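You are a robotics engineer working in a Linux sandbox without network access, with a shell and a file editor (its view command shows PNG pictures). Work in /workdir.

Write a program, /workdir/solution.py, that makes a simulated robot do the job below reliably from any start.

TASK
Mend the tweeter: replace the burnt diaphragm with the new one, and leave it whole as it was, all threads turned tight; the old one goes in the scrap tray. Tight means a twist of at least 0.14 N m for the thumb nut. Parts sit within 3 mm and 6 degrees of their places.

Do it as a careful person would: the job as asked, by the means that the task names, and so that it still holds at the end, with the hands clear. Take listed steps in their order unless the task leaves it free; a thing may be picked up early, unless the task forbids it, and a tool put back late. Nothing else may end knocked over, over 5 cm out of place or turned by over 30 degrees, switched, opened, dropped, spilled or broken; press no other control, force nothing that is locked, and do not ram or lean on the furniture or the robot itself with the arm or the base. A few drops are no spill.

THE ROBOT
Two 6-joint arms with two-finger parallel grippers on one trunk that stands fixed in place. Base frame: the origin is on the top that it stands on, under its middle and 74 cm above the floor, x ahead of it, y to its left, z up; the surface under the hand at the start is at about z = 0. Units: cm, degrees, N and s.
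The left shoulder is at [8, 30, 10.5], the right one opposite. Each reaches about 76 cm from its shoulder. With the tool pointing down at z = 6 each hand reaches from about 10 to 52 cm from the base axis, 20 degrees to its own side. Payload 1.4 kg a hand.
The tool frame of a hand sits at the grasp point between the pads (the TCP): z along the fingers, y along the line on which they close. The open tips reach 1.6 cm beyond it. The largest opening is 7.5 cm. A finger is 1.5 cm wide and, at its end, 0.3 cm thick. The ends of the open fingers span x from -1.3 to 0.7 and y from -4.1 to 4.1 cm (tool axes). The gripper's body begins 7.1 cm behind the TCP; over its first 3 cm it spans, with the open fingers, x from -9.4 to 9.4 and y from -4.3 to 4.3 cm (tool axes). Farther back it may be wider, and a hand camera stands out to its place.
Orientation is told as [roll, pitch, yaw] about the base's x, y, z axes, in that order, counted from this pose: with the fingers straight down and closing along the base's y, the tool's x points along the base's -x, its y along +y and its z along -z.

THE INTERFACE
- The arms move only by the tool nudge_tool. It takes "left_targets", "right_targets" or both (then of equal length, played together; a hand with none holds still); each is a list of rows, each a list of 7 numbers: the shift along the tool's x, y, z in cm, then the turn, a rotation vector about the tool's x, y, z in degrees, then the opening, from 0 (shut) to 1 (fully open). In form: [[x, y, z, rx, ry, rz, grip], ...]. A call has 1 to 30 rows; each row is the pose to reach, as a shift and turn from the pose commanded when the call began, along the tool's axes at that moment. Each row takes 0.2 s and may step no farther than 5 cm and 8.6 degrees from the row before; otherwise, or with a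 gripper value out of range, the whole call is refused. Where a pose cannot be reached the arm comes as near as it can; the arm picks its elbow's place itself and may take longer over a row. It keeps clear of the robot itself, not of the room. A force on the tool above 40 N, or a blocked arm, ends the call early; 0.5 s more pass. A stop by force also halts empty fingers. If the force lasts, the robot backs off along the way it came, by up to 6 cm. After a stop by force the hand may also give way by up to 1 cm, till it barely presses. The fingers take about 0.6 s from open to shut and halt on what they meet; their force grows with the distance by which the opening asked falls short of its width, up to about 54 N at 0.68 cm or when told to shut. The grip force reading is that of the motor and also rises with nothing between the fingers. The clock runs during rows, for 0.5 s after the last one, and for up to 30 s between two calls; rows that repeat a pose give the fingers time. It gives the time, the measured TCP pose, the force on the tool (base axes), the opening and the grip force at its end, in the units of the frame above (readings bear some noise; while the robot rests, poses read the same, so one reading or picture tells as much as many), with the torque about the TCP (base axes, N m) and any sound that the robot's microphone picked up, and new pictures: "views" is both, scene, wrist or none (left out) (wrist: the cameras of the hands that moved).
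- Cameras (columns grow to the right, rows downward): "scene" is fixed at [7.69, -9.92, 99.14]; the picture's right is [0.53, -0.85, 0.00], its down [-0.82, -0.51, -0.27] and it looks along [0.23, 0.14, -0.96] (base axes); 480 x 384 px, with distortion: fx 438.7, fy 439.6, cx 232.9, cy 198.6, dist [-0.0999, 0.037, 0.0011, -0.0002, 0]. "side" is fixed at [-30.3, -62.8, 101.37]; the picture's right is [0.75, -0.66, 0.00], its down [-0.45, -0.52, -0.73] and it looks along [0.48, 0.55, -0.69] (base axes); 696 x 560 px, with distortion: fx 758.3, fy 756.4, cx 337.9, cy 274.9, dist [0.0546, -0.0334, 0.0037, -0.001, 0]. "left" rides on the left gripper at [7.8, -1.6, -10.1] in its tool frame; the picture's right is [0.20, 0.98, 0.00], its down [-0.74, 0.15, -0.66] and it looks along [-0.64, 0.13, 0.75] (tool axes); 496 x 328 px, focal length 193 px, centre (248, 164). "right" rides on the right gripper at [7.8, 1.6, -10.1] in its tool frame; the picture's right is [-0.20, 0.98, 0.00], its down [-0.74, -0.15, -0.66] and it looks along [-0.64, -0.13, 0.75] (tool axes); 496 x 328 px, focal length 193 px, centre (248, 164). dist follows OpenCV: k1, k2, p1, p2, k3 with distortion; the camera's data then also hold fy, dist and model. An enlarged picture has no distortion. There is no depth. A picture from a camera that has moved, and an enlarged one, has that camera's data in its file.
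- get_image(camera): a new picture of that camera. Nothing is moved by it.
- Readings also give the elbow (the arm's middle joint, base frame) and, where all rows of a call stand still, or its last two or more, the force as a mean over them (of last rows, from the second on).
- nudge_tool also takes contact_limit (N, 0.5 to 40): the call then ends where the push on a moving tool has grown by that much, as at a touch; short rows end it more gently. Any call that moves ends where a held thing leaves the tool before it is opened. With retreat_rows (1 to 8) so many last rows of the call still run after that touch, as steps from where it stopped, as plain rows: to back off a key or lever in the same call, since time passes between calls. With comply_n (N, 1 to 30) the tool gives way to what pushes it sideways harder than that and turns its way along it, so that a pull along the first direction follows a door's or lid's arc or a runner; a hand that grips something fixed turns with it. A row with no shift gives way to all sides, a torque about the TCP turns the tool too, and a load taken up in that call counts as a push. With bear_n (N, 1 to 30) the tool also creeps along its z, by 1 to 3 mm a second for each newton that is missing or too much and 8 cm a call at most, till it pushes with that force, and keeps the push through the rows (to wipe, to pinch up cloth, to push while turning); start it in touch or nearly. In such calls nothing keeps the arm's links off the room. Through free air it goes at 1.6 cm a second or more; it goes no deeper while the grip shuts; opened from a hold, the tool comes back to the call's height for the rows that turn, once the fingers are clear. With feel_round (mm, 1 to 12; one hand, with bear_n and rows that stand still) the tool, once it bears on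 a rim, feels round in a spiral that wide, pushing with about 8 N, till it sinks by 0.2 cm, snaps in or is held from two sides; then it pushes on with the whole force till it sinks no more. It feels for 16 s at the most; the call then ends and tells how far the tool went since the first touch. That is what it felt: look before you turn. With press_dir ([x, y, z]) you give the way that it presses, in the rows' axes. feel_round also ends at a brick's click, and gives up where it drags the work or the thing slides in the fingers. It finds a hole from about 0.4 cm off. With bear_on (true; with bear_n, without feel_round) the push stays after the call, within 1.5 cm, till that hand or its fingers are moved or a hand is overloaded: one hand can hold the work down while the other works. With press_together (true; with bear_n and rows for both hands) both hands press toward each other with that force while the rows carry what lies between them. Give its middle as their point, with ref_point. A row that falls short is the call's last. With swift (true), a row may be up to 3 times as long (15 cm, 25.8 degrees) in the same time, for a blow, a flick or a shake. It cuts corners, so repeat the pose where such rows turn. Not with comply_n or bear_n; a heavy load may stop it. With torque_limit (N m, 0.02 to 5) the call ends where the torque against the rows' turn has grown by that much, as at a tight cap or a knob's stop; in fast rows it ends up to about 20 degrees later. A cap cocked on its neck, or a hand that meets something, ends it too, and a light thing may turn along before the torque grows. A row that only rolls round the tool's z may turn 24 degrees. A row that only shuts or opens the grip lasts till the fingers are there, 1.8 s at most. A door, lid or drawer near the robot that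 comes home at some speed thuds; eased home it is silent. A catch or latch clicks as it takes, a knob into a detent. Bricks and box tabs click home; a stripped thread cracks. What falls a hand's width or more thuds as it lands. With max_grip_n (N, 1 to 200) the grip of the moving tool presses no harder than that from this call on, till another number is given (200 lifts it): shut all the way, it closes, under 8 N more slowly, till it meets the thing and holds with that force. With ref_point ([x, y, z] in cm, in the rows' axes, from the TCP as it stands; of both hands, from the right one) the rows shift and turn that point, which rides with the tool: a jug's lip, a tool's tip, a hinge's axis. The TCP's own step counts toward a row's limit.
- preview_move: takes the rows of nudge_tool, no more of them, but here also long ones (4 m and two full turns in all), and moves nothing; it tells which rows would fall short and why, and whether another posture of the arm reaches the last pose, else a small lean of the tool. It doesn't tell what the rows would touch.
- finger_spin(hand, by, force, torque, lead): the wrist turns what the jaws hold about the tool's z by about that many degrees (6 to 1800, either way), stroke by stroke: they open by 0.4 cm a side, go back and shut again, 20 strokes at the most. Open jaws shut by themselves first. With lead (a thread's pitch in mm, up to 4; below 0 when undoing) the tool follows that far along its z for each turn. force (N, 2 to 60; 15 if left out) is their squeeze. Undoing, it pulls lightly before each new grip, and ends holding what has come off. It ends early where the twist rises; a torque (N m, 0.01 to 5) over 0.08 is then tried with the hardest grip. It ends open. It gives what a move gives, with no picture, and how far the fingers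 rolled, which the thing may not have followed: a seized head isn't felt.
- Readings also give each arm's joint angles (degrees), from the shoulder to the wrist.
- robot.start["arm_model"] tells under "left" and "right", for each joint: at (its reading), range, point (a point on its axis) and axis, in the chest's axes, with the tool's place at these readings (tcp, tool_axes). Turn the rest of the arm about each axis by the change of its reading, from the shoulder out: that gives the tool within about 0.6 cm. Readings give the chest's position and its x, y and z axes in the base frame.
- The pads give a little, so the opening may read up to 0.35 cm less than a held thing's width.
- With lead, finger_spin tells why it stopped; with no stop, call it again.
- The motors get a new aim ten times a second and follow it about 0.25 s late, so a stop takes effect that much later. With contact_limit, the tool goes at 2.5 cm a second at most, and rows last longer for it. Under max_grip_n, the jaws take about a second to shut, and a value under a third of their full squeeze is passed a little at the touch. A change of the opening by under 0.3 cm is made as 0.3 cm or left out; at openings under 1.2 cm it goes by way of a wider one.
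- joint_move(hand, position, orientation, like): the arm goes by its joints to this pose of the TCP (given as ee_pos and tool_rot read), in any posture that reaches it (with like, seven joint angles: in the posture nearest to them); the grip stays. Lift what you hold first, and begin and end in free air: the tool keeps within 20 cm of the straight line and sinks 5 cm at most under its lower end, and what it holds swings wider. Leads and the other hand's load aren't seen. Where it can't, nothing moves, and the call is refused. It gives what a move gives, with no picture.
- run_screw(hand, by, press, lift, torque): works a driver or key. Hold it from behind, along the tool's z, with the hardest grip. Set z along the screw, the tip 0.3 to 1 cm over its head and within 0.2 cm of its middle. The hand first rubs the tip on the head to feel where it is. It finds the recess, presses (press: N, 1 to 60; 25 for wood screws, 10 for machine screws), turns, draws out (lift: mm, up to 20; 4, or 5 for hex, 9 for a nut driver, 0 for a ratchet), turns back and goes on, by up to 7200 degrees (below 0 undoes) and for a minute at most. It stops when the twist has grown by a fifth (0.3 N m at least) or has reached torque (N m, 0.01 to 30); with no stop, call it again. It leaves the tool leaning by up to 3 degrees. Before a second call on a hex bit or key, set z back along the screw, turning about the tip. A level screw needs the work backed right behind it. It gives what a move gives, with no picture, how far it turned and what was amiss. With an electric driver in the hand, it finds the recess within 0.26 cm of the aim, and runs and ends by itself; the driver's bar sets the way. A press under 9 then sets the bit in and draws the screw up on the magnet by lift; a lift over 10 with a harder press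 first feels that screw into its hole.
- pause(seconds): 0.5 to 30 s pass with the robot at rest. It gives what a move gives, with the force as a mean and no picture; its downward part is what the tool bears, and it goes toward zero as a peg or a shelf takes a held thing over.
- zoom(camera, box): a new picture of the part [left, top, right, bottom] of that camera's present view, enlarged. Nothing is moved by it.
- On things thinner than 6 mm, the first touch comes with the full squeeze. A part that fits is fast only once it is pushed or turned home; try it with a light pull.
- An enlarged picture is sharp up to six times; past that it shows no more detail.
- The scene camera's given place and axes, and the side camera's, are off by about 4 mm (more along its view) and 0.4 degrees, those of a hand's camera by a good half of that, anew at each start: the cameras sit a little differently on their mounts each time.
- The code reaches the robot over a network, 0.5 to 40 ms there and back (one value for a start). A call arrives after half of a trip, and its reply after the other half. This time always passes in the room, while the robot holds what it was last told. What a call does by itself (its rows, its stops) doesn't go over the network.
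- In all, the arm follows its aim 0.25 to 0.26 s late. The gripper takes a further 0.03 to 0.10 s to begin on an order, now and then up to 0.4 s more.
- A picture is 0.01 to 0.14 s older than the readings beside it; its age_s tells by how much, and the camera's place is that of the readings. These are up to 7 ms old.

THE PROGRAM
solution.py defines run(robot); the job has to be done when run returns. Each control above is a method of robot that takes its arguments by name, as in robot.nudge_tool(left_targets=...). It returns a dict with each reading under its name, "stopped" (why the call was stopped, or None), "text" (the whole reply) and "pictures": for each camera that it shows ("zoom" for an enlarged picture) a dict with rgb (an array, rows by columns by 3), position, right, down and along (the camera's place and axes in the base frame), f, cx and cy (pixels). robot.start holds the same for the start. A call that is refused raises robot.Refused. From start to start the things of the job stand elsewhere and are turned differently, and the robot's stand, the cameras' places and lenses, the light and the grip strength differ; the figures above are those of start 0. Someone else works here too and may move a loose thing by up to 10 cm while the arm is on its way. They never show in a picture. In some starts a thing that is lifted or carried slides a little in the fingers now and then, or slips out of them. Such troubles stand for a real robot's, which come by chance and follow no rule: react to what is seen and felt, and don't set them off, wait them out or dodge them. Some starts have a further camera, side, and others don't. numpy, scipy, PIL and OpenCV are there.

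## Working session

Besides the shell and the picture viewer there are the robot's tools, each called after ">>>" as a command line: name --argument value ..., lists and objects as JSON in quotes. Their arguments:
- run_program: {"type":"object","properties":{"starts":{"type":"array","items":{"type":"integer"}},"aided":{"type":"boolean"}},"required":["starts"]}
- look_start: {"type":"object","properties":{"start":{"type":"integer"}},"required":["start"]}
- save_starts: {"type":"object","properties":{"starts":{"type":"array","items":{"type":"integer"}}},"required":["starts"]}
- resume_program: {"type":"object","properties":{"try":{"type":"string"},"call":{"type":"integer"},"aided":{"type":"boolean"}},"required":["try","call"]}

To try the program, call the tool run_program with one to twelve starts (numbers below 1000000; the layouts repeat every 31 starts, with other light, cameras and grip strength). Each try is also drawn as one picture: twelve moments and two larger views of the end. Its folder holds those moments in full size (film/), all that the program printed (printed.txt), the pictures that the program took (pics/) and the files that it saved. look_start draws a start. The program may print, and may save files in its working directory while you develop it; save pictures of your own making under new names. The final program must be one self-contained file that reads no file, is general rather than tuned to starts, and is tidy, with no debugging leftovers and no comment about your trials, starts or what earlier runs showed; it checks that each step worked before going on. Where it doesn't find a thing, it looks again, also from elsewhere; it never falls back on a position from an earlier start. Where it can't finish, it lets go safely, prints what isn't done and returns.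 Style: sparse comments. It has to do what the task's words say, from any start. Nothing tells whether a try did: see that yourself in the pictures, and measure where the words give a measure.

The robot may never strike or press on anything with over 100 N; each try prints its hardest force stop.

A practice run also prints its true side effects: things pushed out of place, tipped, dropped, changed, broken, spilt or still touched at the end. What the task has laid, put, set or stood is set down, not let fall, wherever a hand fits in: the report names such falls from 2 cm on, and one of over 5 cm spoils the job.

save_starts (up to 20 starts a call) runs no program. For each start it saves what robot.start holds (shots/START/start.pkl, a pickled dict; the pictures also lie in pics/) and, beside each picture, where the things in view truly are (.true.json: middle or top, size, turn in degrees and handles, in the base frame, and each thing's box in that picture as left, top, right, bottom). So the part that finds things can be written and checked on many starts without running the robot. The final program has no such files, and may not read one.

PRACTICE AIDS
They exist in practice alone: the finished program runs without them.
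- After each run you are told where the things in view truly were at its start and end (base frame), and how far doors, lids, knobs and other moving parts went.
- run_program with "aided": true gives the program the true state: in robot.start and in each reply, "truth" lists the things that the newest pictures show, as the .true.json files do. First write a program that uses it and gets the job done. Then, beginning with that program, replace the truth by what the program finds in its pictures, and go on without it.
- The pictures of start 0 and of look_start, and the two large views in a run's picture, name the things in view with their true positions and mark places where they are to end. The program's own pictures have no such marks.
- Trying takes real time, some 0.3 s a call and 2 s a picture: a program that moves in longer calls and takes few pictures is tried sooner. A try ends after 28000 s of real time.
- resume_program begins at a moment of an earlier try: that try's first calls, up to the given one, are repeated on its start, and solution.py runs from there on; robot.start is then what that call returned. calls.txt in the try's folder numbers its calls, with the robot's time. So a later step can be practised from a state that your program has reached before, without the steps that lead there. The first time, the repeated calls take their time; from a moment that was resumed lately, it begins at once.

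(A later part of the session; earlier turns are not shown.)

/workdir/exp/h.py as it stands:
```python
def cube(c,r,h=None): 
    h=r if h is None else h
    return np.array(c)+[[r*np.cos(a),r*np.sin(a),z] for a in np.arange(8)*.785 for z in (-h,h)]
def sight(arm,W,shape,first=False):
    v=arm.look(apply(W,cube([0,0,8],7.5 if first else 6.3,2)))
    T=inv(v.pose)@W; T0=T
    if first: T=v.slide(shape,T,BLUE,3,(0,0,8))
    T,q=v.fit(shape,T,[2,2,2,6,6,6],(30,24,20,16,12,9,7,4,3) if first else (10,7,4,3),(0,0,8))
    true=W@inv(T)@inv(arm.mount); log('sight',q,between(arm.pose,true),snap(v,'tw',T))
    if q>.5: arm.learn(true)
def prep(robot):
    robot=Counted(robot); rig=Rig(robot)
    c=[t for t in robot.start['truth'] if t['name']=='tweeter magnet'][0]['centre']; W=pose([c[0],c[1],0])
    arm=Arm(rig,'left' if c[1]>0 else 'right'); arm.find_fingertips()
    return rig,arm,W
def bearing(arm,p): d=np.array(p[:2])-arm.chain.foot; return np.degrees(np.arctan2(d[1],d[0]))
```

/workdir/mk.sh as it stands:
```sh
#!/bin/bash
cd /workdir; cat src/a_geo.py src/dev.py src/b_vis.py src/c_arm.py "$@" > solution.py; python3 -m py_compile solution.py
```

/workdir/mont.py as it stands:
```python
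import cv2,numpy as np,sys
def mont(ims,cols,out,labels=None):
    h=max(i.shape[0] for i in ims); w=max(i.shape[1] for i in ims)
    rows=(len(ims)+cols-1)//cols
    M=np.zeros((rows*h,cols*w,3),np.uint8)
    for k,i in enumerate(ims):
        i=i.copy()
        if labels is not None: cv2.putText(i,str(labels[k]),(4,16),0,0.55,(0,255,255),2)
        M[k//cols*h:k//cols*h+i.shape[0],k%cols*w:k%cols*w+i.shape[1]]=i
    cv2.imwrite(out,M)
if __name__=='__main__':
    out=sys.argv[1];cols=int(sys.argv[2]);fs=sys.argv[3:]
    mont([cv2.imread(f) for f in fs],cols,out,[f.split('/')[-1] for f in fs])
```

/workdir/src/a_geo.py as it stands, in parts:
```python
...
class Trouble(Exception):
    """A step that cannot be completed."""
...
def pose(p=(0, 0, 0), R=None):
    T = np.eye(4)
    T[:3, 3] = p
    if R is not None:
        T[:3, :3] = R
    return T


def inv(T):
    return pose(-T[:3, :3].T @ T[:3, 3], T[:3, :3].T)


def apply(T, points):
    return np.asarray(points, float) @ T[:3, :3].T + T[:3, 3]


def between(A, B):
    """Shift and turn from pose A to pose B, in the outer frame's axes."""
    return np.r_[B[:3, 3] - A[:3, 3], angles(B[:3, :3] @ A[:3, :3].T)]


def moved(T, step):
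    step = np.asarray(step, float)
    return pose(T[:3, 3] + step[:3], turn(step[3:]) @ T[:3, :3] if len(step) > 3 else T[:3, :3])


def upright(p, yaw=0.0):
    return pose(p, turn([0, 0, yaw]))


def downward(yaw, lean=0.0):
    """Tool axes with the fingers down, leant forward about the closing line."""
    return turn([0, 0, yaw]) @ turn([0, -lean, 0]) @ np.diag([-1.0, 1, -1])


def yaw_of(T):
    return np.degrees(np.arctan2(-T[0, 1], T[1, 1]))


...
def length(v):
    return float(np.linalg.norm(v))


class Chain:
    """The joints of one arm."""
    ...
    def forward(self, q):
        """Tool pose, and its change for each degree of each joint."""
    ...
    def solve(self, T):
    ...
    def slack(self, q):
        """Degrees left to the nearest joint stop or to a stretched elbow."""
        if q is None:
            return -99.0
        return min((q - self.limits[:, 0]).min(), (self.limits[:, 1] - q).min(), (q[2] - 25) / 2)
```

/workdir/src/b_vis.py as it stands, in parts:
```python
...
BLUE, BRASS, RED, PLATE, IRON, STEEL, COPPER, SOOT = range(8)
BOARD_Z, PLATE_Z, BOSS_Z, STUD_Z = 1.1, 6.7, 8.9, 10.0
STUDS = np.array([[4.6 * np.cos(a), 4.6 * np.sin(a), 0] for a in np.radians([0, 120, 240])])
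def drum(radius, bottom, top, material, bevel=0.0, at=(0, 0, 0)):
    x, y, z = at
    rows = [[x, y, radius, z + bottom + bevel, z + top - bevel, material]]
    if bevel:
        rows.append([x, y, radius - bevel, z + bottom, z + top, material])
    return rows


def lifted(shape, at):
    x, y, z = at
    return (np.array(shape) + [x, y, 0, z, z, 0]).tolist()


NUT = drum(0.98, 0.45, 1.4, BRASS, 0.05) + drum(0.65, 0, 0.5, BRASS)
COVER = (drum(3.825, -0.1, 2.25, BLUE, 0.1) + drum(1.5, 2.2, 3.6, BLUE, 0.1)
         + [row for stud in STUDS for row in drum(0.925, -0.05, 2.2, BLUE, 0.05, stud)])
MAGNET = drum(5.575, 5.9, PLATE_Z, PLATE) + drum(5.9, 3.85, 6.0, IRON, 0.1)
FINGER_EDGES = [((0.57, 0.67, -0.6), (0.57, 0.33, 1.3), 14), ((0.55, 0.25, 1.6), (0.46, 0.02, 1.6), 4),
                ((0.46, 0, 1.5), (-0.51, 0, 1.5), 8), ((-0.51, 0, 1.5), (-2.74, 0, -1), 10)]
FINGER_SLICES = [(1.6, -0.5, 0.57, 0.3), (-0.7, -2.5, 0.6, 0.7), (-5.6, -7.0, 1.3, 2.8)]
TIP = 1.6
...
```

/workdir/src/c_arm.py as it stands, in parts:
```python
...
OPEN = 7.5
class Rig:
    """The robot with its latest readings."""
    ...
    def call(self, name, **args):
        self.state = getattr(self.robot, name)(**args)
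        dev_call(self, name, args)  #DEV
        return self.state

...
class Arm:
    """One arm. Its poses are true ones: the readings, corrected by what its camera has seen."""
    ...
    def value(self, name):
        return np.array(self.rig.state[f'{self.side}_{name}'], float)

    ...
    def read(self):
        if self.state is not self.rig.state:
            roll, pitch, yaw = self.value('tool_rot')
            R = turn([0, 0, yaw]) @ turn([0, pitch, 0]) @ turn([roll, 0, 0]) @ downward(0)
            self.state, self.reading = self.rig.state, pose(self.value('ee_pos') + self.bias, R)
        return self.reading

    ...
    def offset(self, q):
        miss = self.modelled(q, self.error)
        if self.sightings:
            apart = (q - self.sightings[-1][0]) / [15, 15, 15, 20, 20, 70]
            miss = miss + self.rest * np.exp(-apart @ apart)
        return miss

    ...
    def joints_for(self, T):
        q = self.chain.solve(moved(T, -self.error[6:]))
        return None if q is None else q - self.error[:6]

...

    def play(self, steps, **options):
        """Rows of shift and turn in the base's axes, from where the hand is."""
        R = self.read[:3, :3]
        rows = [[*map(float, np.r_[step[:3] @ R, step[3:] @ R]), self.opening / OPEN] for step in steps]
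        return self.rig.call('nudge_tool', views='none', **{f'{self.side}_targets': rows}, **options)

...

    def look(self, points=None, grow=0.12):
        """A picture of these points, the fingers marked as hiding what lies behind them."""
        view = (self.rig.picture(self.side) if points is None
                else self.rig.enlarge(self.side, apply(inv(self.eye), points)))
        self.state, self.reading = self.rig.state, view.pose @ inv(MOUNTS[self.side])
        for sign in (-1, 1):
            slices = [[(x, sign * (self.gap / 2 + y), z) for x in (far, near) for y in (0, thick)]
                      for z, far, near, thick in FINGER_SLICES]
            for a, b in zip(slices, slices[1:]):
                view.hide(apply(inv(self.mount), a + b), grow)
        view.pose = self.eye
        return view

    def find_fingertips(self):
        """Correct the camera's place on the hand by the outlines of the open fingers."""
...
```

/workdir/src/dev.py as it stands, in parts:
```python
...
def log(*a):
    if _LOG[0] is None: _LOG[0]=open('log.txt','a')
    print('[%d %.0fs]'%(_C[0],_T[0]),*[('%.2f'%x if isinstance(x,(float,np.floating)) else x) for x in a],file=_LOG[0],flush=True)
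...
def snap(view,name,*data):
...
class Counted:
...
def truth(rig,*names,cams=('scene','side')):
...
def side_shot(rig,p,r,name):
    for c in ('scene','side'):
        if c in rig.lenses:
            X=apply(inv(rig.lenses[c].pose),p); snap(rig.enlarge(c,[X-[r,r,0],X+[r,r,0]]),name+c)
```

```bash
cd /workdir
cat > t.py <<'E'
import pickle,sys
exec(open('src/a_geo.py').read())
np.set_printoptions(precision=1,suppress=True,linewidth=200)
st=pickle.load(open('shots/0/start.pkl','rb')); ch=Chain(st,'left'); print(ch.limits.tolist())
print('max TCP z (slack>=3) ; rows r, cols (lean,roll)')
combos=[(l,ro) for l in (10,15,20,25,30) for ro in (0,50,105)]
print('   ',combos)
for r in (14,18,22,30,38,41.5,45,48,52,56,60):
    out=[]
    for l,ro in combos:
        zs=[z for z in np.arange(2,36,1.0) if ch.slack(ch.solve(pose([6+r*.8,30-r*.6,z],downward(-36.87+ro,l))))>=3]
        out.append('%2d-%2d'%(min(zs),max(zs)) if zs else '  -  ')
    print(r,' '.join(out))
import json,glob
for i in range(31):
    d={}
    for f in glob.glob(f'shots/{i}/pics/*.true.json'):
        for t in json.load(open(f))['things']:
            if 'centre' in t: d[t['name']]=t
    c=np.array(d['tweeter magnet']['centre'][:2])
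    g=lambda n:(np.array(d[n]['centre'][:2])-c) if n in d else None
    print(i,c,'dia',g('new diaphragm'),'tray',g('scrap tray'),d.get('scrap tray',{}).get('yaw'),'leaf',g('tweeter leaflet'))
E
python3 t.py
```

```text
[[-148.0, 173.0], [-88.0, 118.0], [2.0, 175.0], [-88.0, 88.0], [2.0, 178.0], [-118.0, 118.0]]
max TCP z (slack>=3) ; rows r, cols (lean,roll)
    [(10, 0), (10, 50), (10, 105), (15, 0), (15, 50), (15, 105), (20, 0), (20, 50), (20, 105), (25, 0), (25, 50), (25, 105), (30, 0), (30, 50), (30, 105)]
14  2-17  2-15  2-11  2-19  2-16  2-10  2-20  2-16  2- 9  2-22  2-16   -    2-24  2-16   -  
18  2-19  2-17  2-13  2-21  2-17  2-12  2-22  2-18  2-11  2-24  2-19   -    2-26  2-19   -  
22  2-20  2-18  2-13  2-22  2-19  2-13  2-24  2-19  2-12  2-26  2-20  2-11  2-28  2-21   -  
30  2-20  2-17  2-13  2-22  2-19  2-13  2-24  2-20  2-12  2-27  2-21  2-10  2-29  2-23   -  
38  2-17  2-15  2-11  2-20  2-16  2-10  2-23  2-18  2- 9  2-25  2-20  2- 7  2-28  2-22   -  
41.5  2-15  2-13  2- 9  2-18  2-15  2- 8  2-21  2-16  2- 6  2-24  2-18  2- 5  2-26  2-20  2- 3
45  2-12  2- 9  2- 6  2-15  2-12  2- 5  2-18  2-14  2- 3  2-21  2-16   -    2-24  2-18   -  
48  2- 7  2- 5  2- 2  2-11  2- 8   -    2-15  2-11   -    2-18  2-13   -    2-21  2-15   -  
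52   -     -     -    2- 3   -     -    2- 8  2- 2   -    2-13  2- 6   -    2-16  2- 9   -  
56   -     -     -     -     -     -     -     -     -    2- 4   -     -    2-10   -     -  
60   -     -     -     -     -     -     -     -     -     -     -     -     -     -     -  
0 [31.2  2.5] dia [-6.2 16.3] tray [  4.  -21.5] -93.0 leaf [26.6  2.5]
1 [31.2  2.5] dia [-0.7 15.1] tray [  4.  -21.5] -93.0 leaf [25.6  3.1]
2 [31.2 -2.5] dia [-3.5 16.5] tray [  4.  -21.5] -93.0 leaf [25.7 -1.7]
3 [31.2  2.5] dia [-5.1 12.2] tray [  4.  -21.5] -93.0 leaf [25.8 -1.5]
4 [36.2 -7.5] dia [-2.  21.4] tray [  4.  -21.5] -93.0 leaf [25.9  0.9]
5 [31.2  2.5] dia [-5.3 17.5] tray [  4.  -21.5] -93.0 leaf [24.8  0. ]
6 [36.2 12.5] dia [ -5.8 -10.1] tray [  4.  -21.5] -93.0 leaf [26.1  2.4]
7 [31.2  2.5] dia [ 7.6 12.4] tray [  4.  -21.5] -93.0 leaf [25.5  3.2]
8 [31.2  2.5] dia [-3.8 12.5] tray [  4.  -21.5] -93.0 leaf [25.8  0.8]
9 [31.2  2.5] dia [-6.1 14.5] tray [  4.  -21.5] -93.0 leaf [25.8 -2.8]
10 [36.2 -7.5] dia [-2.8 13.1] tray [  0.9 -13.4] 4.0 leaf [25.2  0.7]
11 [31.2 -2.5] dia [-0.9 12. ] tray [  4.  -21.5] -93.0 leaf [26.2 -2.4]
12 [31.2  7.5] dia [ 9.9 18.4] tray [  4.  -21.5] -93.0 leaf [25.7  2.8]
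13 [31.2 12.5] dia [ 8.9 27.2] tray [  4.  -21.5] -93.0 leaf [26.7  0.6]
14 [31.2  2.5] dia [-1.6 18. ] tray [  4.  -21.5] -93.0 leaf [26.3  1.1]
15 [36.2  7.5] dia [-11.9   5.7] tray [  4.  -21.5] -93.0 leaf [25.1 -2.3]
16 [31.2 -7.5] dia [ 8.6 21.7] tray [  4.  -21.5] -93.0 leaf [25.3 -1.5]
17 [31.2  2.5] dia [ 3.6 12.7] tray [  4.  -21.5] -93.0 leaf [24.8  0. ]
18 [31.2 12.5] dia [ 0.3 25.7] tray [  4.  -21.5] -93.0 leaf [25.7 -2.5]
19 [36.2 12.5] dia [ 6.8 25.7] tray [  4.  -21.5] -93.0 leaf [25.2  0.5]
20 [36.2  7.5] dia [-11.    5.5] tray [  4.  -21.5] -93.0 leaf [25.6 -3. ]
21 [31.2  2.5] dia [ 2.5 11.8] tray [  4.  -21.5] -93.0 leaf [25.3  0.5]
22 [31.2  7.5] dia [-11.7  -6.8] tray [  4.  -21.5] -93.0 leaf [24.8  0. ]
23 [36.2  7.5] dia [-11.3  -0.2] tray [  4.  -21.5] -93.0 leaf [25.7  0. ]
24 [36.2  7.5] dia [ 9.5 14.8] tray [  4.  -21.5] -93.0 leaf [25.5 -2.5]
25 [36.2  7.5] dia [ 1.4 13.4] tray [  4.  -21.5] -93.0 leaf [25.8 -1.2]
26 [31.2  2.5] dia [ 0.9 23.7] tray [  4.  -21.5] -93.0 leaf [26.  -0.9]
27 [31.2 -7.5] dia [ 9.1 17.9] tray [  4.  -21.5] -93.0 leaf [26.7  0. ]
28 [31.2 -2.5] dia [ 1.1 13.6] tray [  4.  -21.5] -93.0 leaf [25.5 -0.1]
29 [36.2 -7.5] dia [ 8.7 14.4] tray [  4.  -21.5] -93.0 leaf [26.5 -3. ]
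30 [36.2  7.5] dia [-9.1 13. ] tray [  4.  -21.5] -93.0 leaf [25.6 -0.5]
```

```bash
cd /workdir && python3 - <<'E'
s=open('src/c_arm.py').read()
a=s.index('    def play(self'); b=s.index('    def look(self')
s=s[:a]+'''    def pose_for(self, q):
        return moved(self.chain.forward(q + self.error[:6])[0], self.error[6:])

    def reading_for(self, T):
        q = self.joints_for(T)
        return moved(T, -self.offset(self.joints if q is None else q))

    def bearing(self, point):
        dx, dy = point[:2] - self.chain.foot
        return np.degrees(np.arctan2(dy, dx))

    def play(self, steps, openings=(), **options):
        """Rows of shift and turn in the base's axes, from where the hand is. Tells what stopped them."""
        R, rows = self.read[:3, :3], []
        for k, step in enumerate(steps):
            self.opening = openings[k] if k < len(openings) else self.opening
            rows.append([*map(float, np.r_[step[:3] @ R, step[3:] @ R]), float(self.opening / OPEN)])
        return self.rig.call('nudge_tool', views='none', **{f'{self.side}_targets': rows}, **options)['stopped']

    def follow(self, path, openings=(), **options):
        """Along these poses, the first of which is taken to be the present one."""
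        readings = [self.reading_for(T) for T in path]
        return self.play([between(readings[0], T) for T in readings[1:]], openings, **options)

    def shift(self, step, pace=2.0, **options):
        step = np.r_[step, np.zeros(6 - len(step))]
        rows = int(max(length(step[:3]) / pace, length(step[3:]) / 8)) + 1
        parts = (rows - 1) // 20 + 1
        for _ in range(parts):
            n = -(-rows // parts)
            if self.play([step / parts * k / n for k in range(1, n + 1)], **options):
                break
        return self.rig.state['stopped']

    def settle(self, goal, within=0.08, turned=0.6, tries=5, pace=2.0):
        """Straight to a pose, corrected until the hand rests there."""
        for _ in range(tries):
            miss = between(self.pose, goal)
            if length(miss[:3]) < within and length(miss[3:]) < turned:
                return True
            if self.shift(miss, pace):
                return False
        return length(between(self.pose, goal)[:3]) < within + 0.15

    def press(self, force, rows=3, **options):
        """Straight down until the hand bears with this force."""
        down = [float(k) for k in -self.pose[2, :3]]
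        return self.play([np.zeros(6)] * rows, bear_n=force, press_dir=down, **options)

    def fingers(self, opening, **options):
        self.play([np.zeros(6)] * 2, [opening], **options)
        return self.gap

'''+s[b:]
open('src/c_arm.py','w').write(s)
s=open('src/b_vis.py').read()
s=s.replace('''FINGER_EDGES =''','''POSTS = [row for stud in STUDS for row in drum(0.25, PLATE_Z, STUD_Z, STEEL, 0, stud)]
FINGER_EDGES =''')
open('src/b_vis.py','w').write(s)
E
cat > src/d_move.py <<'E'


# ---------------------------------------------------------------- room to move

def block(x, y, z, spacing):
    axes = [np.linspace(a, b, int((b - a) / spacing) + 2) for a, b in (x, y, z)]
    grid = np.stack(np.meshgrid(*axes), -1).reshape(-1, 3)
    return grid[((grid == grid.min(0)) | (grid == grid.max(0))).any(1)]


def finger_points():
    points = []
    for a, b, n in zip(FINGER_SLICES, FINGER_SLICES[1:], (7, 9)):
        for z, far, near, thick in np.linspace(a, b, n):
            points += [(x, y, z) for x in np.linspace(far, near, 7) for y in (0, thick)]
    return np.array(points)


FINGER = finger_points()
BODY = np.r_[block((-9.4, 1.5), (-4.5, 4.5), (-13, -5.6), 2), block((6, 9.5), (-3.3, 3.3), (-12, -8.3), 1.7)]


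def hand_points(gap):
    finger = FINGER + [0, gap / 2, 0]
    return np.r_[finger, finger * [1, -1, 1], BODY]


def shape_points(shape):
    a = np.linspace(0, 2 * np.pi, 16, endpoint=False)
    return np.array([(x + r * np.cos(k), y + r * np.sin(k), z)
                     for x, y, r, bottom, top, _ in shape for z in (bottom, top) for k in a])


def distance(points, drums):
    """Least distance from the points to these upright cylinders."""
    aside = np.hypot(points[:, :1] - drums[:, 0], points[:, 1:2] - drums[:, 1]) - drums[:, 2]
    above = points[:, 2:] - drums[:, 4]
    return float(np.where((aside > 0) & (above > 0), np.hypot(aside, above), np.maximum(aside, above)).min())


def placed(shape, T):
    """The shape's cylinders where it stands, kept upright."""
    shape = np.array(shape, float)
    top = apply(T, shape[:, [0, 1, 4]])
    rise = shape[:, 2] * np.hypot(T[2, 0], T[2, 1])
    return np.c_[top[:, :2], shape[:, 2], shape[:, 3] + T[2, 3], top[:, 2] + rise, shape[:, 5]]


def holding(point, yaw, lean, tips=0.5):
    """Tool pose with a point between the pads, that far above the fingertips."""
    R = downward(yaw, lean)
    return pose(np.asarray(point) - R @ [-0.1, 0, TIP - tips], R)


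def raised(T, rise):
    return moved(T, [0, 0, rise])


def within_reach(arm, T):
    """The pose, leant outward as far as the arm needs."""
    out = np.radians(arm.bearing(T[:3, 3]))
    for lean in range(0, 45, 3):
        leant = moved(T, [0, 0, 0, lean * np.sin(out), -lean * np.cos(out), 0])
        if arm.slack(leant) > 2:
            return leant
    return None


def line(A, B, pace):
    step = between(A, B)
    n = int(max(length(step[:3]) / pace, length(step[3:]) / 7.5)) + 1
    return [moved(A, step * k / n) for k in range(1, n + 1)]


def route(arm, goal, room, pace):
    """Poses to the goal by the lowest way on which room(pose) stays large enough."""
    start = arm.pose
    margin = min(1.5, room(start) - 0.05, room(goal) - 0.05)
    for height in np.arange(min(start[2, 3], goal[2, 3]), 32, 1.5):
        a, b = [T if T[2, 3] >= height else within_reach(arm, raised(T, height - T[2, 3])) for T in (start, goal)]
        if a is None or b is None:
            continue
        qa, qb = arm.joints_for(a), arm.joints_for(b)
        if qa is None or qb is None:
            continue
        knots = [start] + [arm.pose_for(q) for q in np.linspace(qa, qb, len(line(a, b, 0.8 * pace)) + 1)] + [goal]
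        path = [start] + [T for A, B in zip(knots, knots[1:])
                          if length(between(A, B)) > 0.05 for T in line(A, B, pace)]
        if all(room(T) >= margin for T in path):
            return path
    return None
E
cat > exp/e4.py <<'E'
PITCH=0.08
class Job:
    def __init__(self,robot):
        self.rig=Rig(Counted(robot))
        self.arms={s:Arm(self.rig,s) for s in ('left','right')}
        T={t['name']:t for t in robot.start['truth'] if 'centre' in t} if not os.path.exists('/tmp/nonexist') else None
        self.things={}
        self.nuts={0:0.0,1:0.0,2:0.0}; self.cover_on=True
    def shape(self):
        shape=MAGNET+POSTS
        if self.cover_on: shape=MAGNET+lifted(COVER,(0,0,PLATE_Z))+[r for k,r in enumerate(POSTS) if k not in self.nuts]
        return shape+[r for k,h in self.nuts.items() for r in lifted(NUT,STUDS[k]+[0,0,BOSS_Z+h])]
    def obstacles(self,skip=()):
        return np.vstack([placed(self.shape(),self.W)]+[placed(sh,T) for n,(sh,T) in self.things.items() if n not in skip])
    def room(self,gap,skip=(),load=None):
        drums=self.obstacles(skip); cloud=hand_points(gap)
        if load is not None: cloud=np.r_[cloud,load]
        def room(T):
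            P=apply(T,cloud)
            return min(distance(P,drums),P[:,2].min()-BOARD_Z,(self.W[0,3]+16+0.3*P[:,2]-P[:,0]).min())
        return room
    def travel(self,arm,goal,load=None,skip=(),pace=3.0):
        path=route(arm,goal,self.room(arm.gap,skip,load),pace)
        if path is None: raise Trouble('no way')
        log('travel',len(path),goal[:3,3],max(T[2,3] for T in path))
        for k in range(0,len(path)-1,20):
            if arm.follow(path[k:k+21]): raise Trouble('stopped')
    def sight(self,arm,first=False):
        sight(arm,self.W,self.shape(),first)
    def stroke_range(self,arm,point):
        best=None; b=arm.bearing(point)
        for lean in (10,7,13,4,16,20,24):
            ok=lambda y,h: arm.slack(holding(point+[0,0,h],y,lean))>1.5
            lo=hi=b
            if not ok(b,1.7): continue
            while lo>b-110 and ok(lo-7,0.6): lo-=7
            while hi<b+110 and ok(hi+7,1.5): hi+=7
            if best is None or hi-lo>best[2]-best[1]+10: best=lean,lo,hi
        return best
    def arc(self,point,y0,y1,lean,rise=0,step=20):
        return [holding(point+[0,0,rise*u],y0+(y1-y0)*u,lean) for u in np.linspace(0,1,int(abs(y1-y0)/step)+2)]
    def unscrew(self,arm,k):
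        point=apply(self.W,STUDS[k])+[0,0,BOSS_Z+0.95]
        lean,lo,hi=self.stroke_range(arm,point); log('R range',lean,lo-arm.bearing(point),hi-arm.bearing(point))
        arm.fingers(3.2,max_grip_n=30)
        self.travel(arm,holding(point+[0,0,1.5],hi,lean)); self.sight(arm)
        arm.follow(self.arc(point+[0,0,1.5],hi,(lo+hi)/2,lean),swift=True); self.sight(arm)
        arm.follow(self.arc(point+[0,0,1.5],(lo+hi)/2,lo,lean,-.3),swift=True); self.sight(arm)
        lean,lo,hi=self.stroke_range(arm,point)
        rise=PITCH*(hi-lo)/360
        for i in range(int(3600/(hi-lo))+1):
            p=point+[0,0,self.nuts[k]]
            arm.settle(holding(p,lo,lean),.17,1.5,pace=1)
            P=self.arc(p,lo,hi,lean,rise)
            arm.follow([P[0]]+P+[raised(P[-1],.5)],[0],swift=True)
            up=arm.pose[2,3]-P[-1][2,3]; self.nuts[k]=min(self.nuts[k]+rise,.55)
            log('R',k,i,up,arm.gap)
            if up>.27:
                arm.shift([0,0,.6]); up=arm.pose[2,3]-P[-1][2,3]; log('R more',up)
                if up>.75: break
                arm.shift([0,0,-.6])
            Q=self.arc(p+[0,0,rise],hi,lo,lean)
            arm.follow([raised(P[-1],.5),Q[0]]+Q,[0,3.2],swift=True)
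        del self.nuts[k]
        held=inv(P[-1])@pose(point+[0,0,.5-.95])
        return lean,held
    def spot(self,arm,shape,held,lean,near,spread):
        drums=self.obstacles(); best=None; r=np.array(shape)[:,:2]; r=(np.hypot(*r.T)+np.array(shape)[:,2]).max()
        room=self.room(spread)
        grid=[self.W[:3,3]+[x,y,BOARD_Z] for x in np.arange(-13.5+r,12.5-r,1.5) for y in np.arange(-30+r,30-r,1.5)]
        for p in sorted(grid,key=lambda p:length(p[:2]-near[:2])):
            if distance(p[None],drums)<r+2.5: continue
            for d in (0,25,-25,50,-50):
                R=downward(arm.bearing(p)+d,lean); T=pose(p-R@held[:3,3],R)
                P=apply(T,hand_points(spread))
                if distance(P,drums)>1.8 and arm.slack(T)>6 and arm.slack(raised(T,4))>3 and (self.W[0,3]+16+0.3*P[:,2]-P[:,0]).min()>2: return T
    def park(self,arm,name,shape,held,lean,spread):
        T=self.spot(arm,shape,held,lean,arm.pose[:3,3],spread); log('R spot',name,T[:3,3],yaw_of(T))
        self.travel(arm,raised(T,1.5),apply(held,shape_points(shape)),pace=2.5)
        arm.settle(raised(T,1.0),.2,1); snap(arm.look(apply(arm.pose@held,shape_points(shape))*1.0),'held')
        arm.press(3); log('R down',between(T,arm.pose),arm.value('force'),self.rig.state['stopped'])
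        arm.fingers(spread); log('R open',between(T,arm.pose))
        self.things[name]=(shape,upright((arm.pose@held)[:3,3]*[1,1,0]+[0,0,BOARD_Z],0))
        arm.shift([0,0,2.5]); snap(arm.look(cube(self.things[name][1][:3,3],spread)),'parked',self.things[name][1])
def run(robot):
    job=Job(robot); rig=job.rig
    T={t['name']:t for t in robot.start['truth'] if 'centre' in t}
    c=T['tweeter magnet']['centre']; W=job.W=pose([c[0],c[1],0])
    job.things['ring']=(drum(3.3,0,.8,STEEL),pose([c[0]+3.3,c[1]+18.7,BOARD_Z]))
    job.things['tray']=(drum(8,0,2.6,STEEL),pose([*T['scrap tray']['centre'][:2],BOARD_Z]))
    job.things['new']=(drum(2.8,0,2,RED),pose([*T['new diaphragm']['centre'][:2],BOARD_Z]))
    arm=job.arms['left' if c[1]>0 else 'right']; arm.find_fingertips()
    job.travel(arm,pose(W[:3,3]+[0,0,16],downward(arm.bearing(W[:3,3]),15))); job.sight(arm,True)
    for k in ((1,2,0) if arm.side=='left' else (2,1,0)):
        lean,held=job.unscrew(arm,k)
        arm.settle(within_reach(arm,raised(arm.pose,.8)),.3,2,tries=1)
        job.park(arm,'nut%d'%k,NUT,held,lean,3.2); truth(rig,'nut',cams=[arm.side])
    arm.fingers(5.0)
    p=W[:3,3]+[0,0,PLATE_Z+3.1]; G=holding(p,arm.bearing(p),15)
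    job.travel(arm,raised(G,2.5)); job.sight(arm); arm.settle(raised(G,1.3)); job.sight(arm); arm.settle(G,pace=1)
    log('R knob',arm.fingers(0,max_grip_n=40)); held=inv(arm.pose)@W@pose([0,0,PLATE_Z]); G=arm.pose
    for h in (1,2,3,4.3):
        arm.settle(raised(G,h),.3,2,tries=1,pace=.5); log('R lift',between(G,arm.pose),arm.value('force'))
    snap(arm.look(cube(W[:3,3]+[0,0,9],7,3)),'coverup',held)
    job.cover_on=False
    job.park(arm,'cover',COVER,held,15,5.0); arm.fingers(7.5)
    for lean,h,d in ((15,16,0),(25,14,40),(10,12,-40)):
        job.travel(arm,pose(W[:3,3]+[0,0,h],downward(arm.bearing(W[:3,3])+d,lean)))
        snap(arm.look(cube(W[:3,3]+[0,0,8],6.5,2)),'open',W)
    job.travel(arm,pose([30,arm.chain.foot[1],16],downward(0,15)))
    side_shot(rig,W[:3,3]+[0,0,8],5,'open'); truth(rig,'')
    pickle.dump((job.W,job.things,arm.mount,arm.error,arm.sightings,arm.rest,arm.bias),open('job.pkl','wb'))
E
./mk.sh src/d_move.py exp/h.py exp/e4.py
```

```text
(no output)
```

>>> run_program --starts '[0]' --aided true

```text
start 0: the program crashed; ended at 328 s after 162 calls; force stops 0; side effects: horn cover is still touched; picture: runs/013_start0/film.png
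truly, at the start (base frame, cm): new diaphragm middle [25.0, 18.8, 2.1], turned -33.0 degrees; back cover middle [32.0, 2.5, 8.5], turned -90.0 degrees; thumb nut middle [28.9, -1.5, 9.6], turned -90.0 degrees; thumb nut middle [35.8, 2.5, 9.6], turned -90.0 degrees; thumb nut middle [28.9, 6.5, 9.6], turned -90.0 degrees; scrap tray top [35.2, -19.0, 1.5], turned -93.0 degrees; scrap tray middle [35.2, -19.0, 2.4], turned -93.0 degrees; tweeter magnet middle [31.2, 2.5, 5.6], turned -90.0 degrees; tweeter leaflet middle [57.8, 5.0, 13.3], turned -90.0 degrees; brown job board middle [30.7, 2.5, 1.0], turned -90.0 degrees
truly, at the end (base frame, cm): new diaphragm middle [25.0, 18.8, 2.1], turned -33.0 degrees; back cover middle [32.0, 2.5, 12.9], turned -90.0 degrees; thumb nut middle [26.2, -8.3, 1.8], turned -117.0 degrees; thumb nut middle [42.7, 6.5, 1.8], turned -125.0 degrees; thumb nut middle [21.7, 9.7, 1.8], turned 167.0 degrees; burnt diaphragm middle [31.2, 2.5, 7.1], turned -90.0 degrees; scrap tray top [35.2, -19.0, 1.5], turned -93.0 degrees; tweeter magnet middle [31.2, 2.5, 5.6], turned -90.0 degrees; brown job board middle [30.7, 2.5, 1.0], turned -90.0 degrees; scrap tray middle [35.2, -19.0, 2.4], turned -93.0 degrees; tweeter leaflet middle [57.8, 5.0, 13.3], turned -90.0 degrees
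Traceback (most recent call last):
  File "solution.py", line 810, in run
    job.park(arm,'cover',COVER,held,15,5.0); arm.fingers(7.5)
    ~~~~~~~~^^^^^^^^^^^^^^^^^^^^^^^^^^^^^^^
  File "solution.py", line 782, in park
    T=self.spot(arm,shape,held,lean,arm.pose[:3,3],spread); log('R spot',name,T[:3,3],yaw_of(T))
                                                                              ~^^^^^^
TypeError: 'NoneType' object is not subscriptable
```

```bash
cd /workdir; grep -E '\] (R [a-z]|travel|sight|TRUTH)' runs/013_start0/log.txt | cut -c1-150; ls runs/013_start0/*.jpg | grep -v _tw | xargs -n1 basename | tr '\n' ' '
```

```text
[2 0s] travel 13 [31.2  2.5 16. ] 16.00
[4 3s] sight 0.94 [ 0.11 -0.01 -0.22  1.7  -0.46 -1.96] s001_tw
[4 3s] R range 10 -112.00 112.00
[5 6s] travel 17 [28.78  6.22 12.42] 15.83
[7 10s] sight 0.93 [ 0.05 -0.06  0.01 -0.83 -0.21  0.11] s002_tw
[9 12s] sight 0.92 [ 0.09  0.21  0.03  0.55 -0.1   0.39] s003_tw
[11 14s] sight 0.94 [ 0.18  0.07  0.04  0.01 -0.58  0.32] s004_tw
[42 96s] R more 1.02
[43 97s] R spot nut1 [21.74  9.76  3.11] -102.63
[43 97s] travel 27 [21.74  9.76  4.61] 13.32
[48 105s] R down [-0.07 -0.01  0.69  0.05  0.37  0.09] [-0.5  0.3  0.4] None
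[49 106s] R open [-0.08 -0.02  0.69  0.05  0.37 -0.01]
[52 107s] TRUTH [('thumb nut', [28.9, -1.5, 9.6], -90.0, 0), ('thumb nut', [35.8, 2.5, 9.6], -90.0, 0), ('thumb nut', [21.7, 9.7, 1.8], 167.0, 0)]
[52 107s] R range 4 -112.00 112.00
[53 108s] travel 27 [28.81 -1.63 12.44] 14.76
[56 115s] sight 0.95 [-0.01 -0.09  0.04 -0.35 -0.16  0.24] s007_tw
[58 117s] sight 0.85 [ 0.16  0.06 -0.08  0.7  -0.12  0.48] s008_tw
[60 118s] sight 0.88 [ 0.02  0.03 -0.13  0.13 -0.46  0.07] s009_tw
[87 198s] R more 1.21
[88 198s] R spot nut2 [26.1  -8.36  3.14] -62.36
[88 198s] travel 21 [26.1  -8.36  4.64] 13.35
[92 205s] R down [-0.07 -0.03  0.52 -0.1   0.02  0.07] [ 0.7 -0.5  1.1] None
[93 206s] R open [-0.08  0.04  0.47  0.03 -0.02  0.08]
[96 207s] TRUTH [('thumb nut', [26.2, -8.3, 1.8], -117.0, 0), ('thumb nut', [35.8, 2.5, 9.6], -90.0, 0), ('thumb nut', [21.7, 9.7, 1.8], 167.0, 0)]
[96 207s] R range 10 -112.00 77.00
[97 208s] travel 18 [35.56  2.34 12.42] 13.65
[99 212s] sight 0.93 [-0.06 -0.1   0.1  -0.69  0.48 -0.44] s012_tw
[101 214s] sight 0.86 [ 0.11  0.15  0.04  0.7  -0.07  0.41] s013_tw
[103 216s] sight 0.92 [ 0.07 -0.04 -0.02 -0.01 -0.57 -0.04] s014_tw
[136 302s] R more 1.09
[137 303s] R spot nut0 [42.64  6.77  3.12] -82.68
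[137 303s] travel 22 [42.64  6.77  4.62] 13.80
[142 310s] R down [-0.12 -0.02  0.41 -0.14 -0.14 -0.06] [ 1.2 -1.3  0.3] None
[143 311s] R open [ 0.05 -0.06  0.5  -0.23 -0.25 -0.04]
[146 312s] TRUTH [('thumb nut', [26.2, -8.3, 1.8], -117.0, 0), ('thumb nut', [42.7, 6.5, 1.8], -125.0, 0), ('thumb nut', [21.7, 9.7, 1.8], 167.0, 0)]
[147 314s] travel 11 [30.94  2.78 13.34] 13.85
[149 316s] sight 0.92 [-0.08  0.07 -0.02  0.22  0.   -0.36] s017_tw
[152 318s] sight 0.91 [-0.02  0.04  0.03 -0.01 -0.28 -0.12] s018_tw
[157 323s] R knob 2.92
[158 324s] R lift [-0.01 -0.02  0.94  0.15  0.13 -0.01] [-0.5  2.  -3.9]
[159 325s] R lift [0.   0.06 2.05 0.14 0.14 0.01] [-0.4  0.6 -3. ]
[160 326s] R lift [ 0.07  0.05  3.02 -0.09 -0.04  0.15] [-2.8  3.5 -4.7]
[161 328s] R lift [ 0.06  0.01  4.45 -0.13  0.03  0.14] [-1.8  2.5 -2.8]
s005_held.jpg s006_parked.jpg s010_held.jpg s011_parked.jpg s015_held.jpg s016_parked.jpg s019_coverup.jpg 
```

```bash
cd /workdir
grep -E "^\[(47|48|49) " runs/013_start0/log.txt | cut -c1-330; python3 mont.py v/m.png 3 runs/013_start0/s0{05_held,06_parked,10_held,16_parked,19_coverup,13_tw}.jpg; ls runs/013_start0/film
```

```text
[48 105s]     . nudge_ l 3>[0. 0. 0. 0. 0. 0. 0.] {'bear_n': 3, 'press_dir': [0.17374468791568212, 0.0059127856048558965, 0.9847729801266242]} p [21.51  9.66  3.92] [  -1.   -11.2 -100.5] F [-0.5, 0.3, 0.4] Tz -0.03 gap 1.81 25.80 q 49.60 -46.10  left_mean force: [-0.08, 0.11, 0.49] | right_mean force: [-0.14, 0.18, -0.02]
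[48 105s] R down [-0.07 -0.01  0.69  0.05  0.37  0.09] [-0.5  0.3  0.4] None
[49 106s]     . nudge_ l 2>[0.   0.   0.   0.   0.   0.   0.43]  p [21.49  9.65  3.92] [  -1.   -11.2 -100.6] F [-0.8, 0.1, -0.3] Tz -0.02 gap 3.19 0.10 q 49.70 -46.10  left_mean force: [-0.14, -0.11, 0.14] | right_mean force: [-0.12, 0.09, 0.15]
[49 106s] R open [-0.08 -0.02  0.69  0.05  0.37 -0.01]
00_0s.png
01_20s.png
02_44s.png
03_70s.png
04_91s.png
05_113s.png
06_145s.png
07_173s.png
08_208s.png
09_249s.png
10_294s.png
11_328s.png
```

View /workdir/v/m.png

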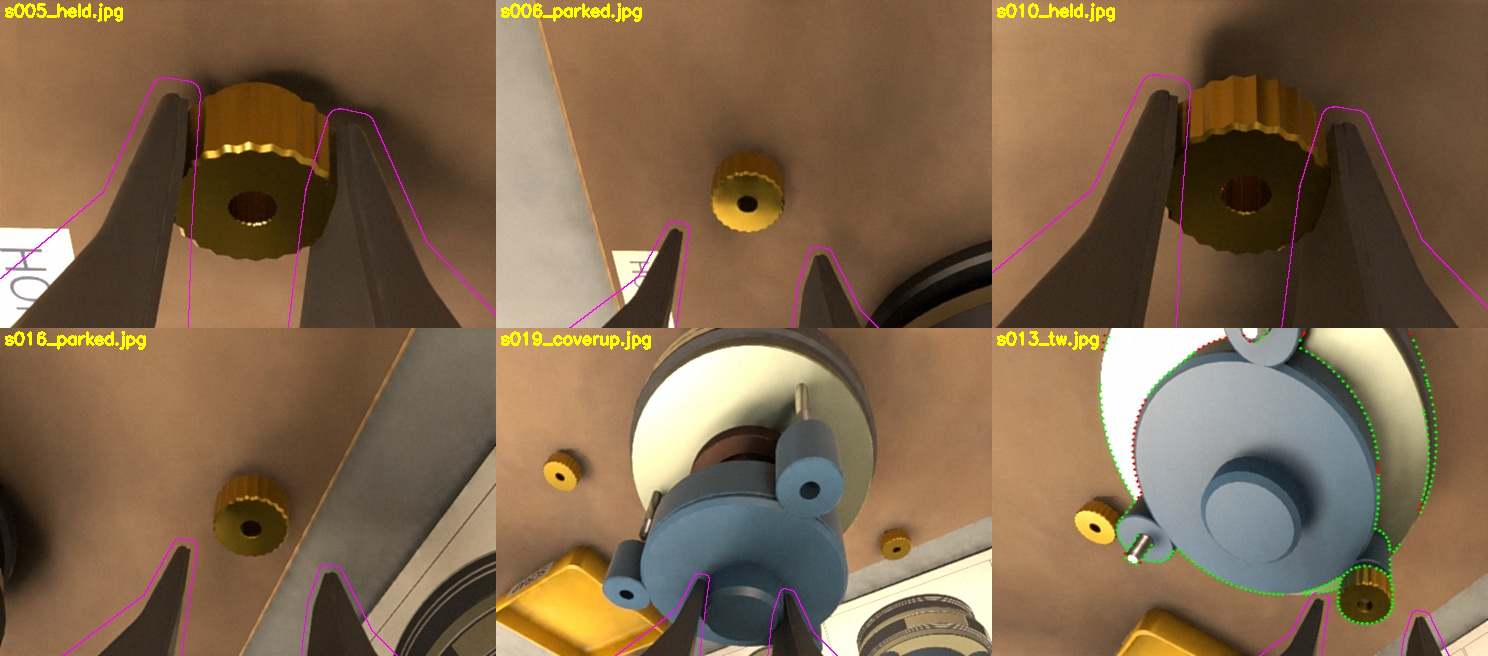

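```bash
cd /workdir && cat >> src/dev.py <<'E'
def checkpoint(job,tag):
    rig=job.rig; r=rig.robot; rig.robot=None; st=rig.state; rig.state=None
    for v in rig.lenses.values(): v.image=None; v.rgb=None; v.hidden=None
    for a in job.arms.values(): a.state=None
    flat=lambda o,skip:{k:v for k,v in o.__dict__.items() if k not in skip}
    d=dict(job=flat(job,('rig','arms')),lenses={k:v.__dict__ for k,v in rig.lenses.items()},
           arms={k:dict(flat(a,('rig','chain')),chain=a.chain.__dict__) for k,a in job.arms.items()},n=_C[0],pics=_N[0])
    pickle.dump(d,open('cp_%s_%d.pkl'%(tag,_C[0]),'wb')); rig.robot=r; rig.state=st; log('R checkpoint',tag,_C[0])
def restore(robot,blob):
    import base64
    d=pickle.loads(base64.b64decode(blob))
    def mk(c,dd): o=c.__new__(c); o.__dict__.update(dd); return o
    rig=mk(Rig,dict(robot=Counted(robot),state=robot.start,lenses={k:mk(View,v) for k,v in d['lenses'].items()}))
    job=mk(Job,d['job']); job.rig=rig
    job.arms={k:mk(Arm,dict(a,rig=rig,chain=mk(Chain,a['chain']))) for k,a in d['arms'].items()}
    _C[0]=d['n']; _N[0]=d['pics']; rig.call('pause',seconds=.5)
    return job
E
cat > blob.sh <<'E'
#!/bin/bash
echo "BLOB='$(base64 -w0 $1)'" > /workdir/exp/blob.py
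E
chmod +x blob.sh
python3 - <<'E'
s=open('exp/e4.py').read()
s=s.replace("        T={t['name']:t for t in robot.start['truth'] if 'centre' in t} if not os.path.exists('/tmp/nonexist') else None\n","")
s=s.replace("arm.press(3)","arm.press(3,9)")
s=s.replace("def park(self,arm,name,shape,held,lean,spread):\n        T=self.spot(arm,shape,held,lean,arm.pose[:3,3],spread)","def park(self,arm,name,shape,held,lean,spread):\n        self.things.pop(name,None); T=self.spot(arm,shape,held,lean,arm.pose[:3,3],spread)")
s=s.replace("    for k in ((1,2,0)","""    h=inv(holding([0,0,3.1],0,15)); S=job.spot(arm,COVER,h,15,W[:3,3],5.0); log('R coverspot',None if S is None else S[:3,3])
    if S is not None: job.things['cover']=(drum(5.5,0,.1,BLUE),pose((S@h)[:3,3]))
    for k in ((1,2,0)""")
s=s.replace("r=np.array(shape)[:,:2]; r=(np.hypot(*r.T)+np.array(shape)[:,2]).max()","r=np.array(shape)[:,:2]; r=(np.hypot(*r.T)+np.array(shape)[:,2]).max()")
s=s.replace("np.arange(-13.5+r,12.5-r,1.5)","np.arange(-13.5+min(r,2)+1.5,12.5-min(r,2)-1.5,1.0)").replace("np.arange(-30+r,30-r,1.5)","np.arange(-30+r,30-r,1.0)").replace("distance(p[None],drums)<r+2.5","distance(p[None],drums)<r+(2.5 if r<2 else 0.8) or not -14.5+r*.8<p[0]-self.W[0,3]<13.5-r*.8")
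s=s.replace("    arm.fingers(5.0)\n","    checkpoint(job,'nutsoff'); arm.fingers(5.0)\n")
s=s.replace("""    pickle.dump((job.W,job.things,arm.mount,arm.error,arm.sightings,arm.rest,arm.bias),open('job.pkl','wb'))""","    rig.call('pause',seconds=.5); checkpoint(job,'open')")
s=s.replace("    T={t['name']:t for t in robot.start['truth'] if 'centre' in t}\n","    T={t['name']:t for t in robot.start['truth'] if 'centre' in t}\n    if 'new diaphragm' not in T: T['new diaphragm']=dict(centre=[0,0])\n")
open('exp/e4.py','w').write(s)
E
./mk.sh src/d_move.py exp/h.py exp/e4.py
```

```text
(no output)
```

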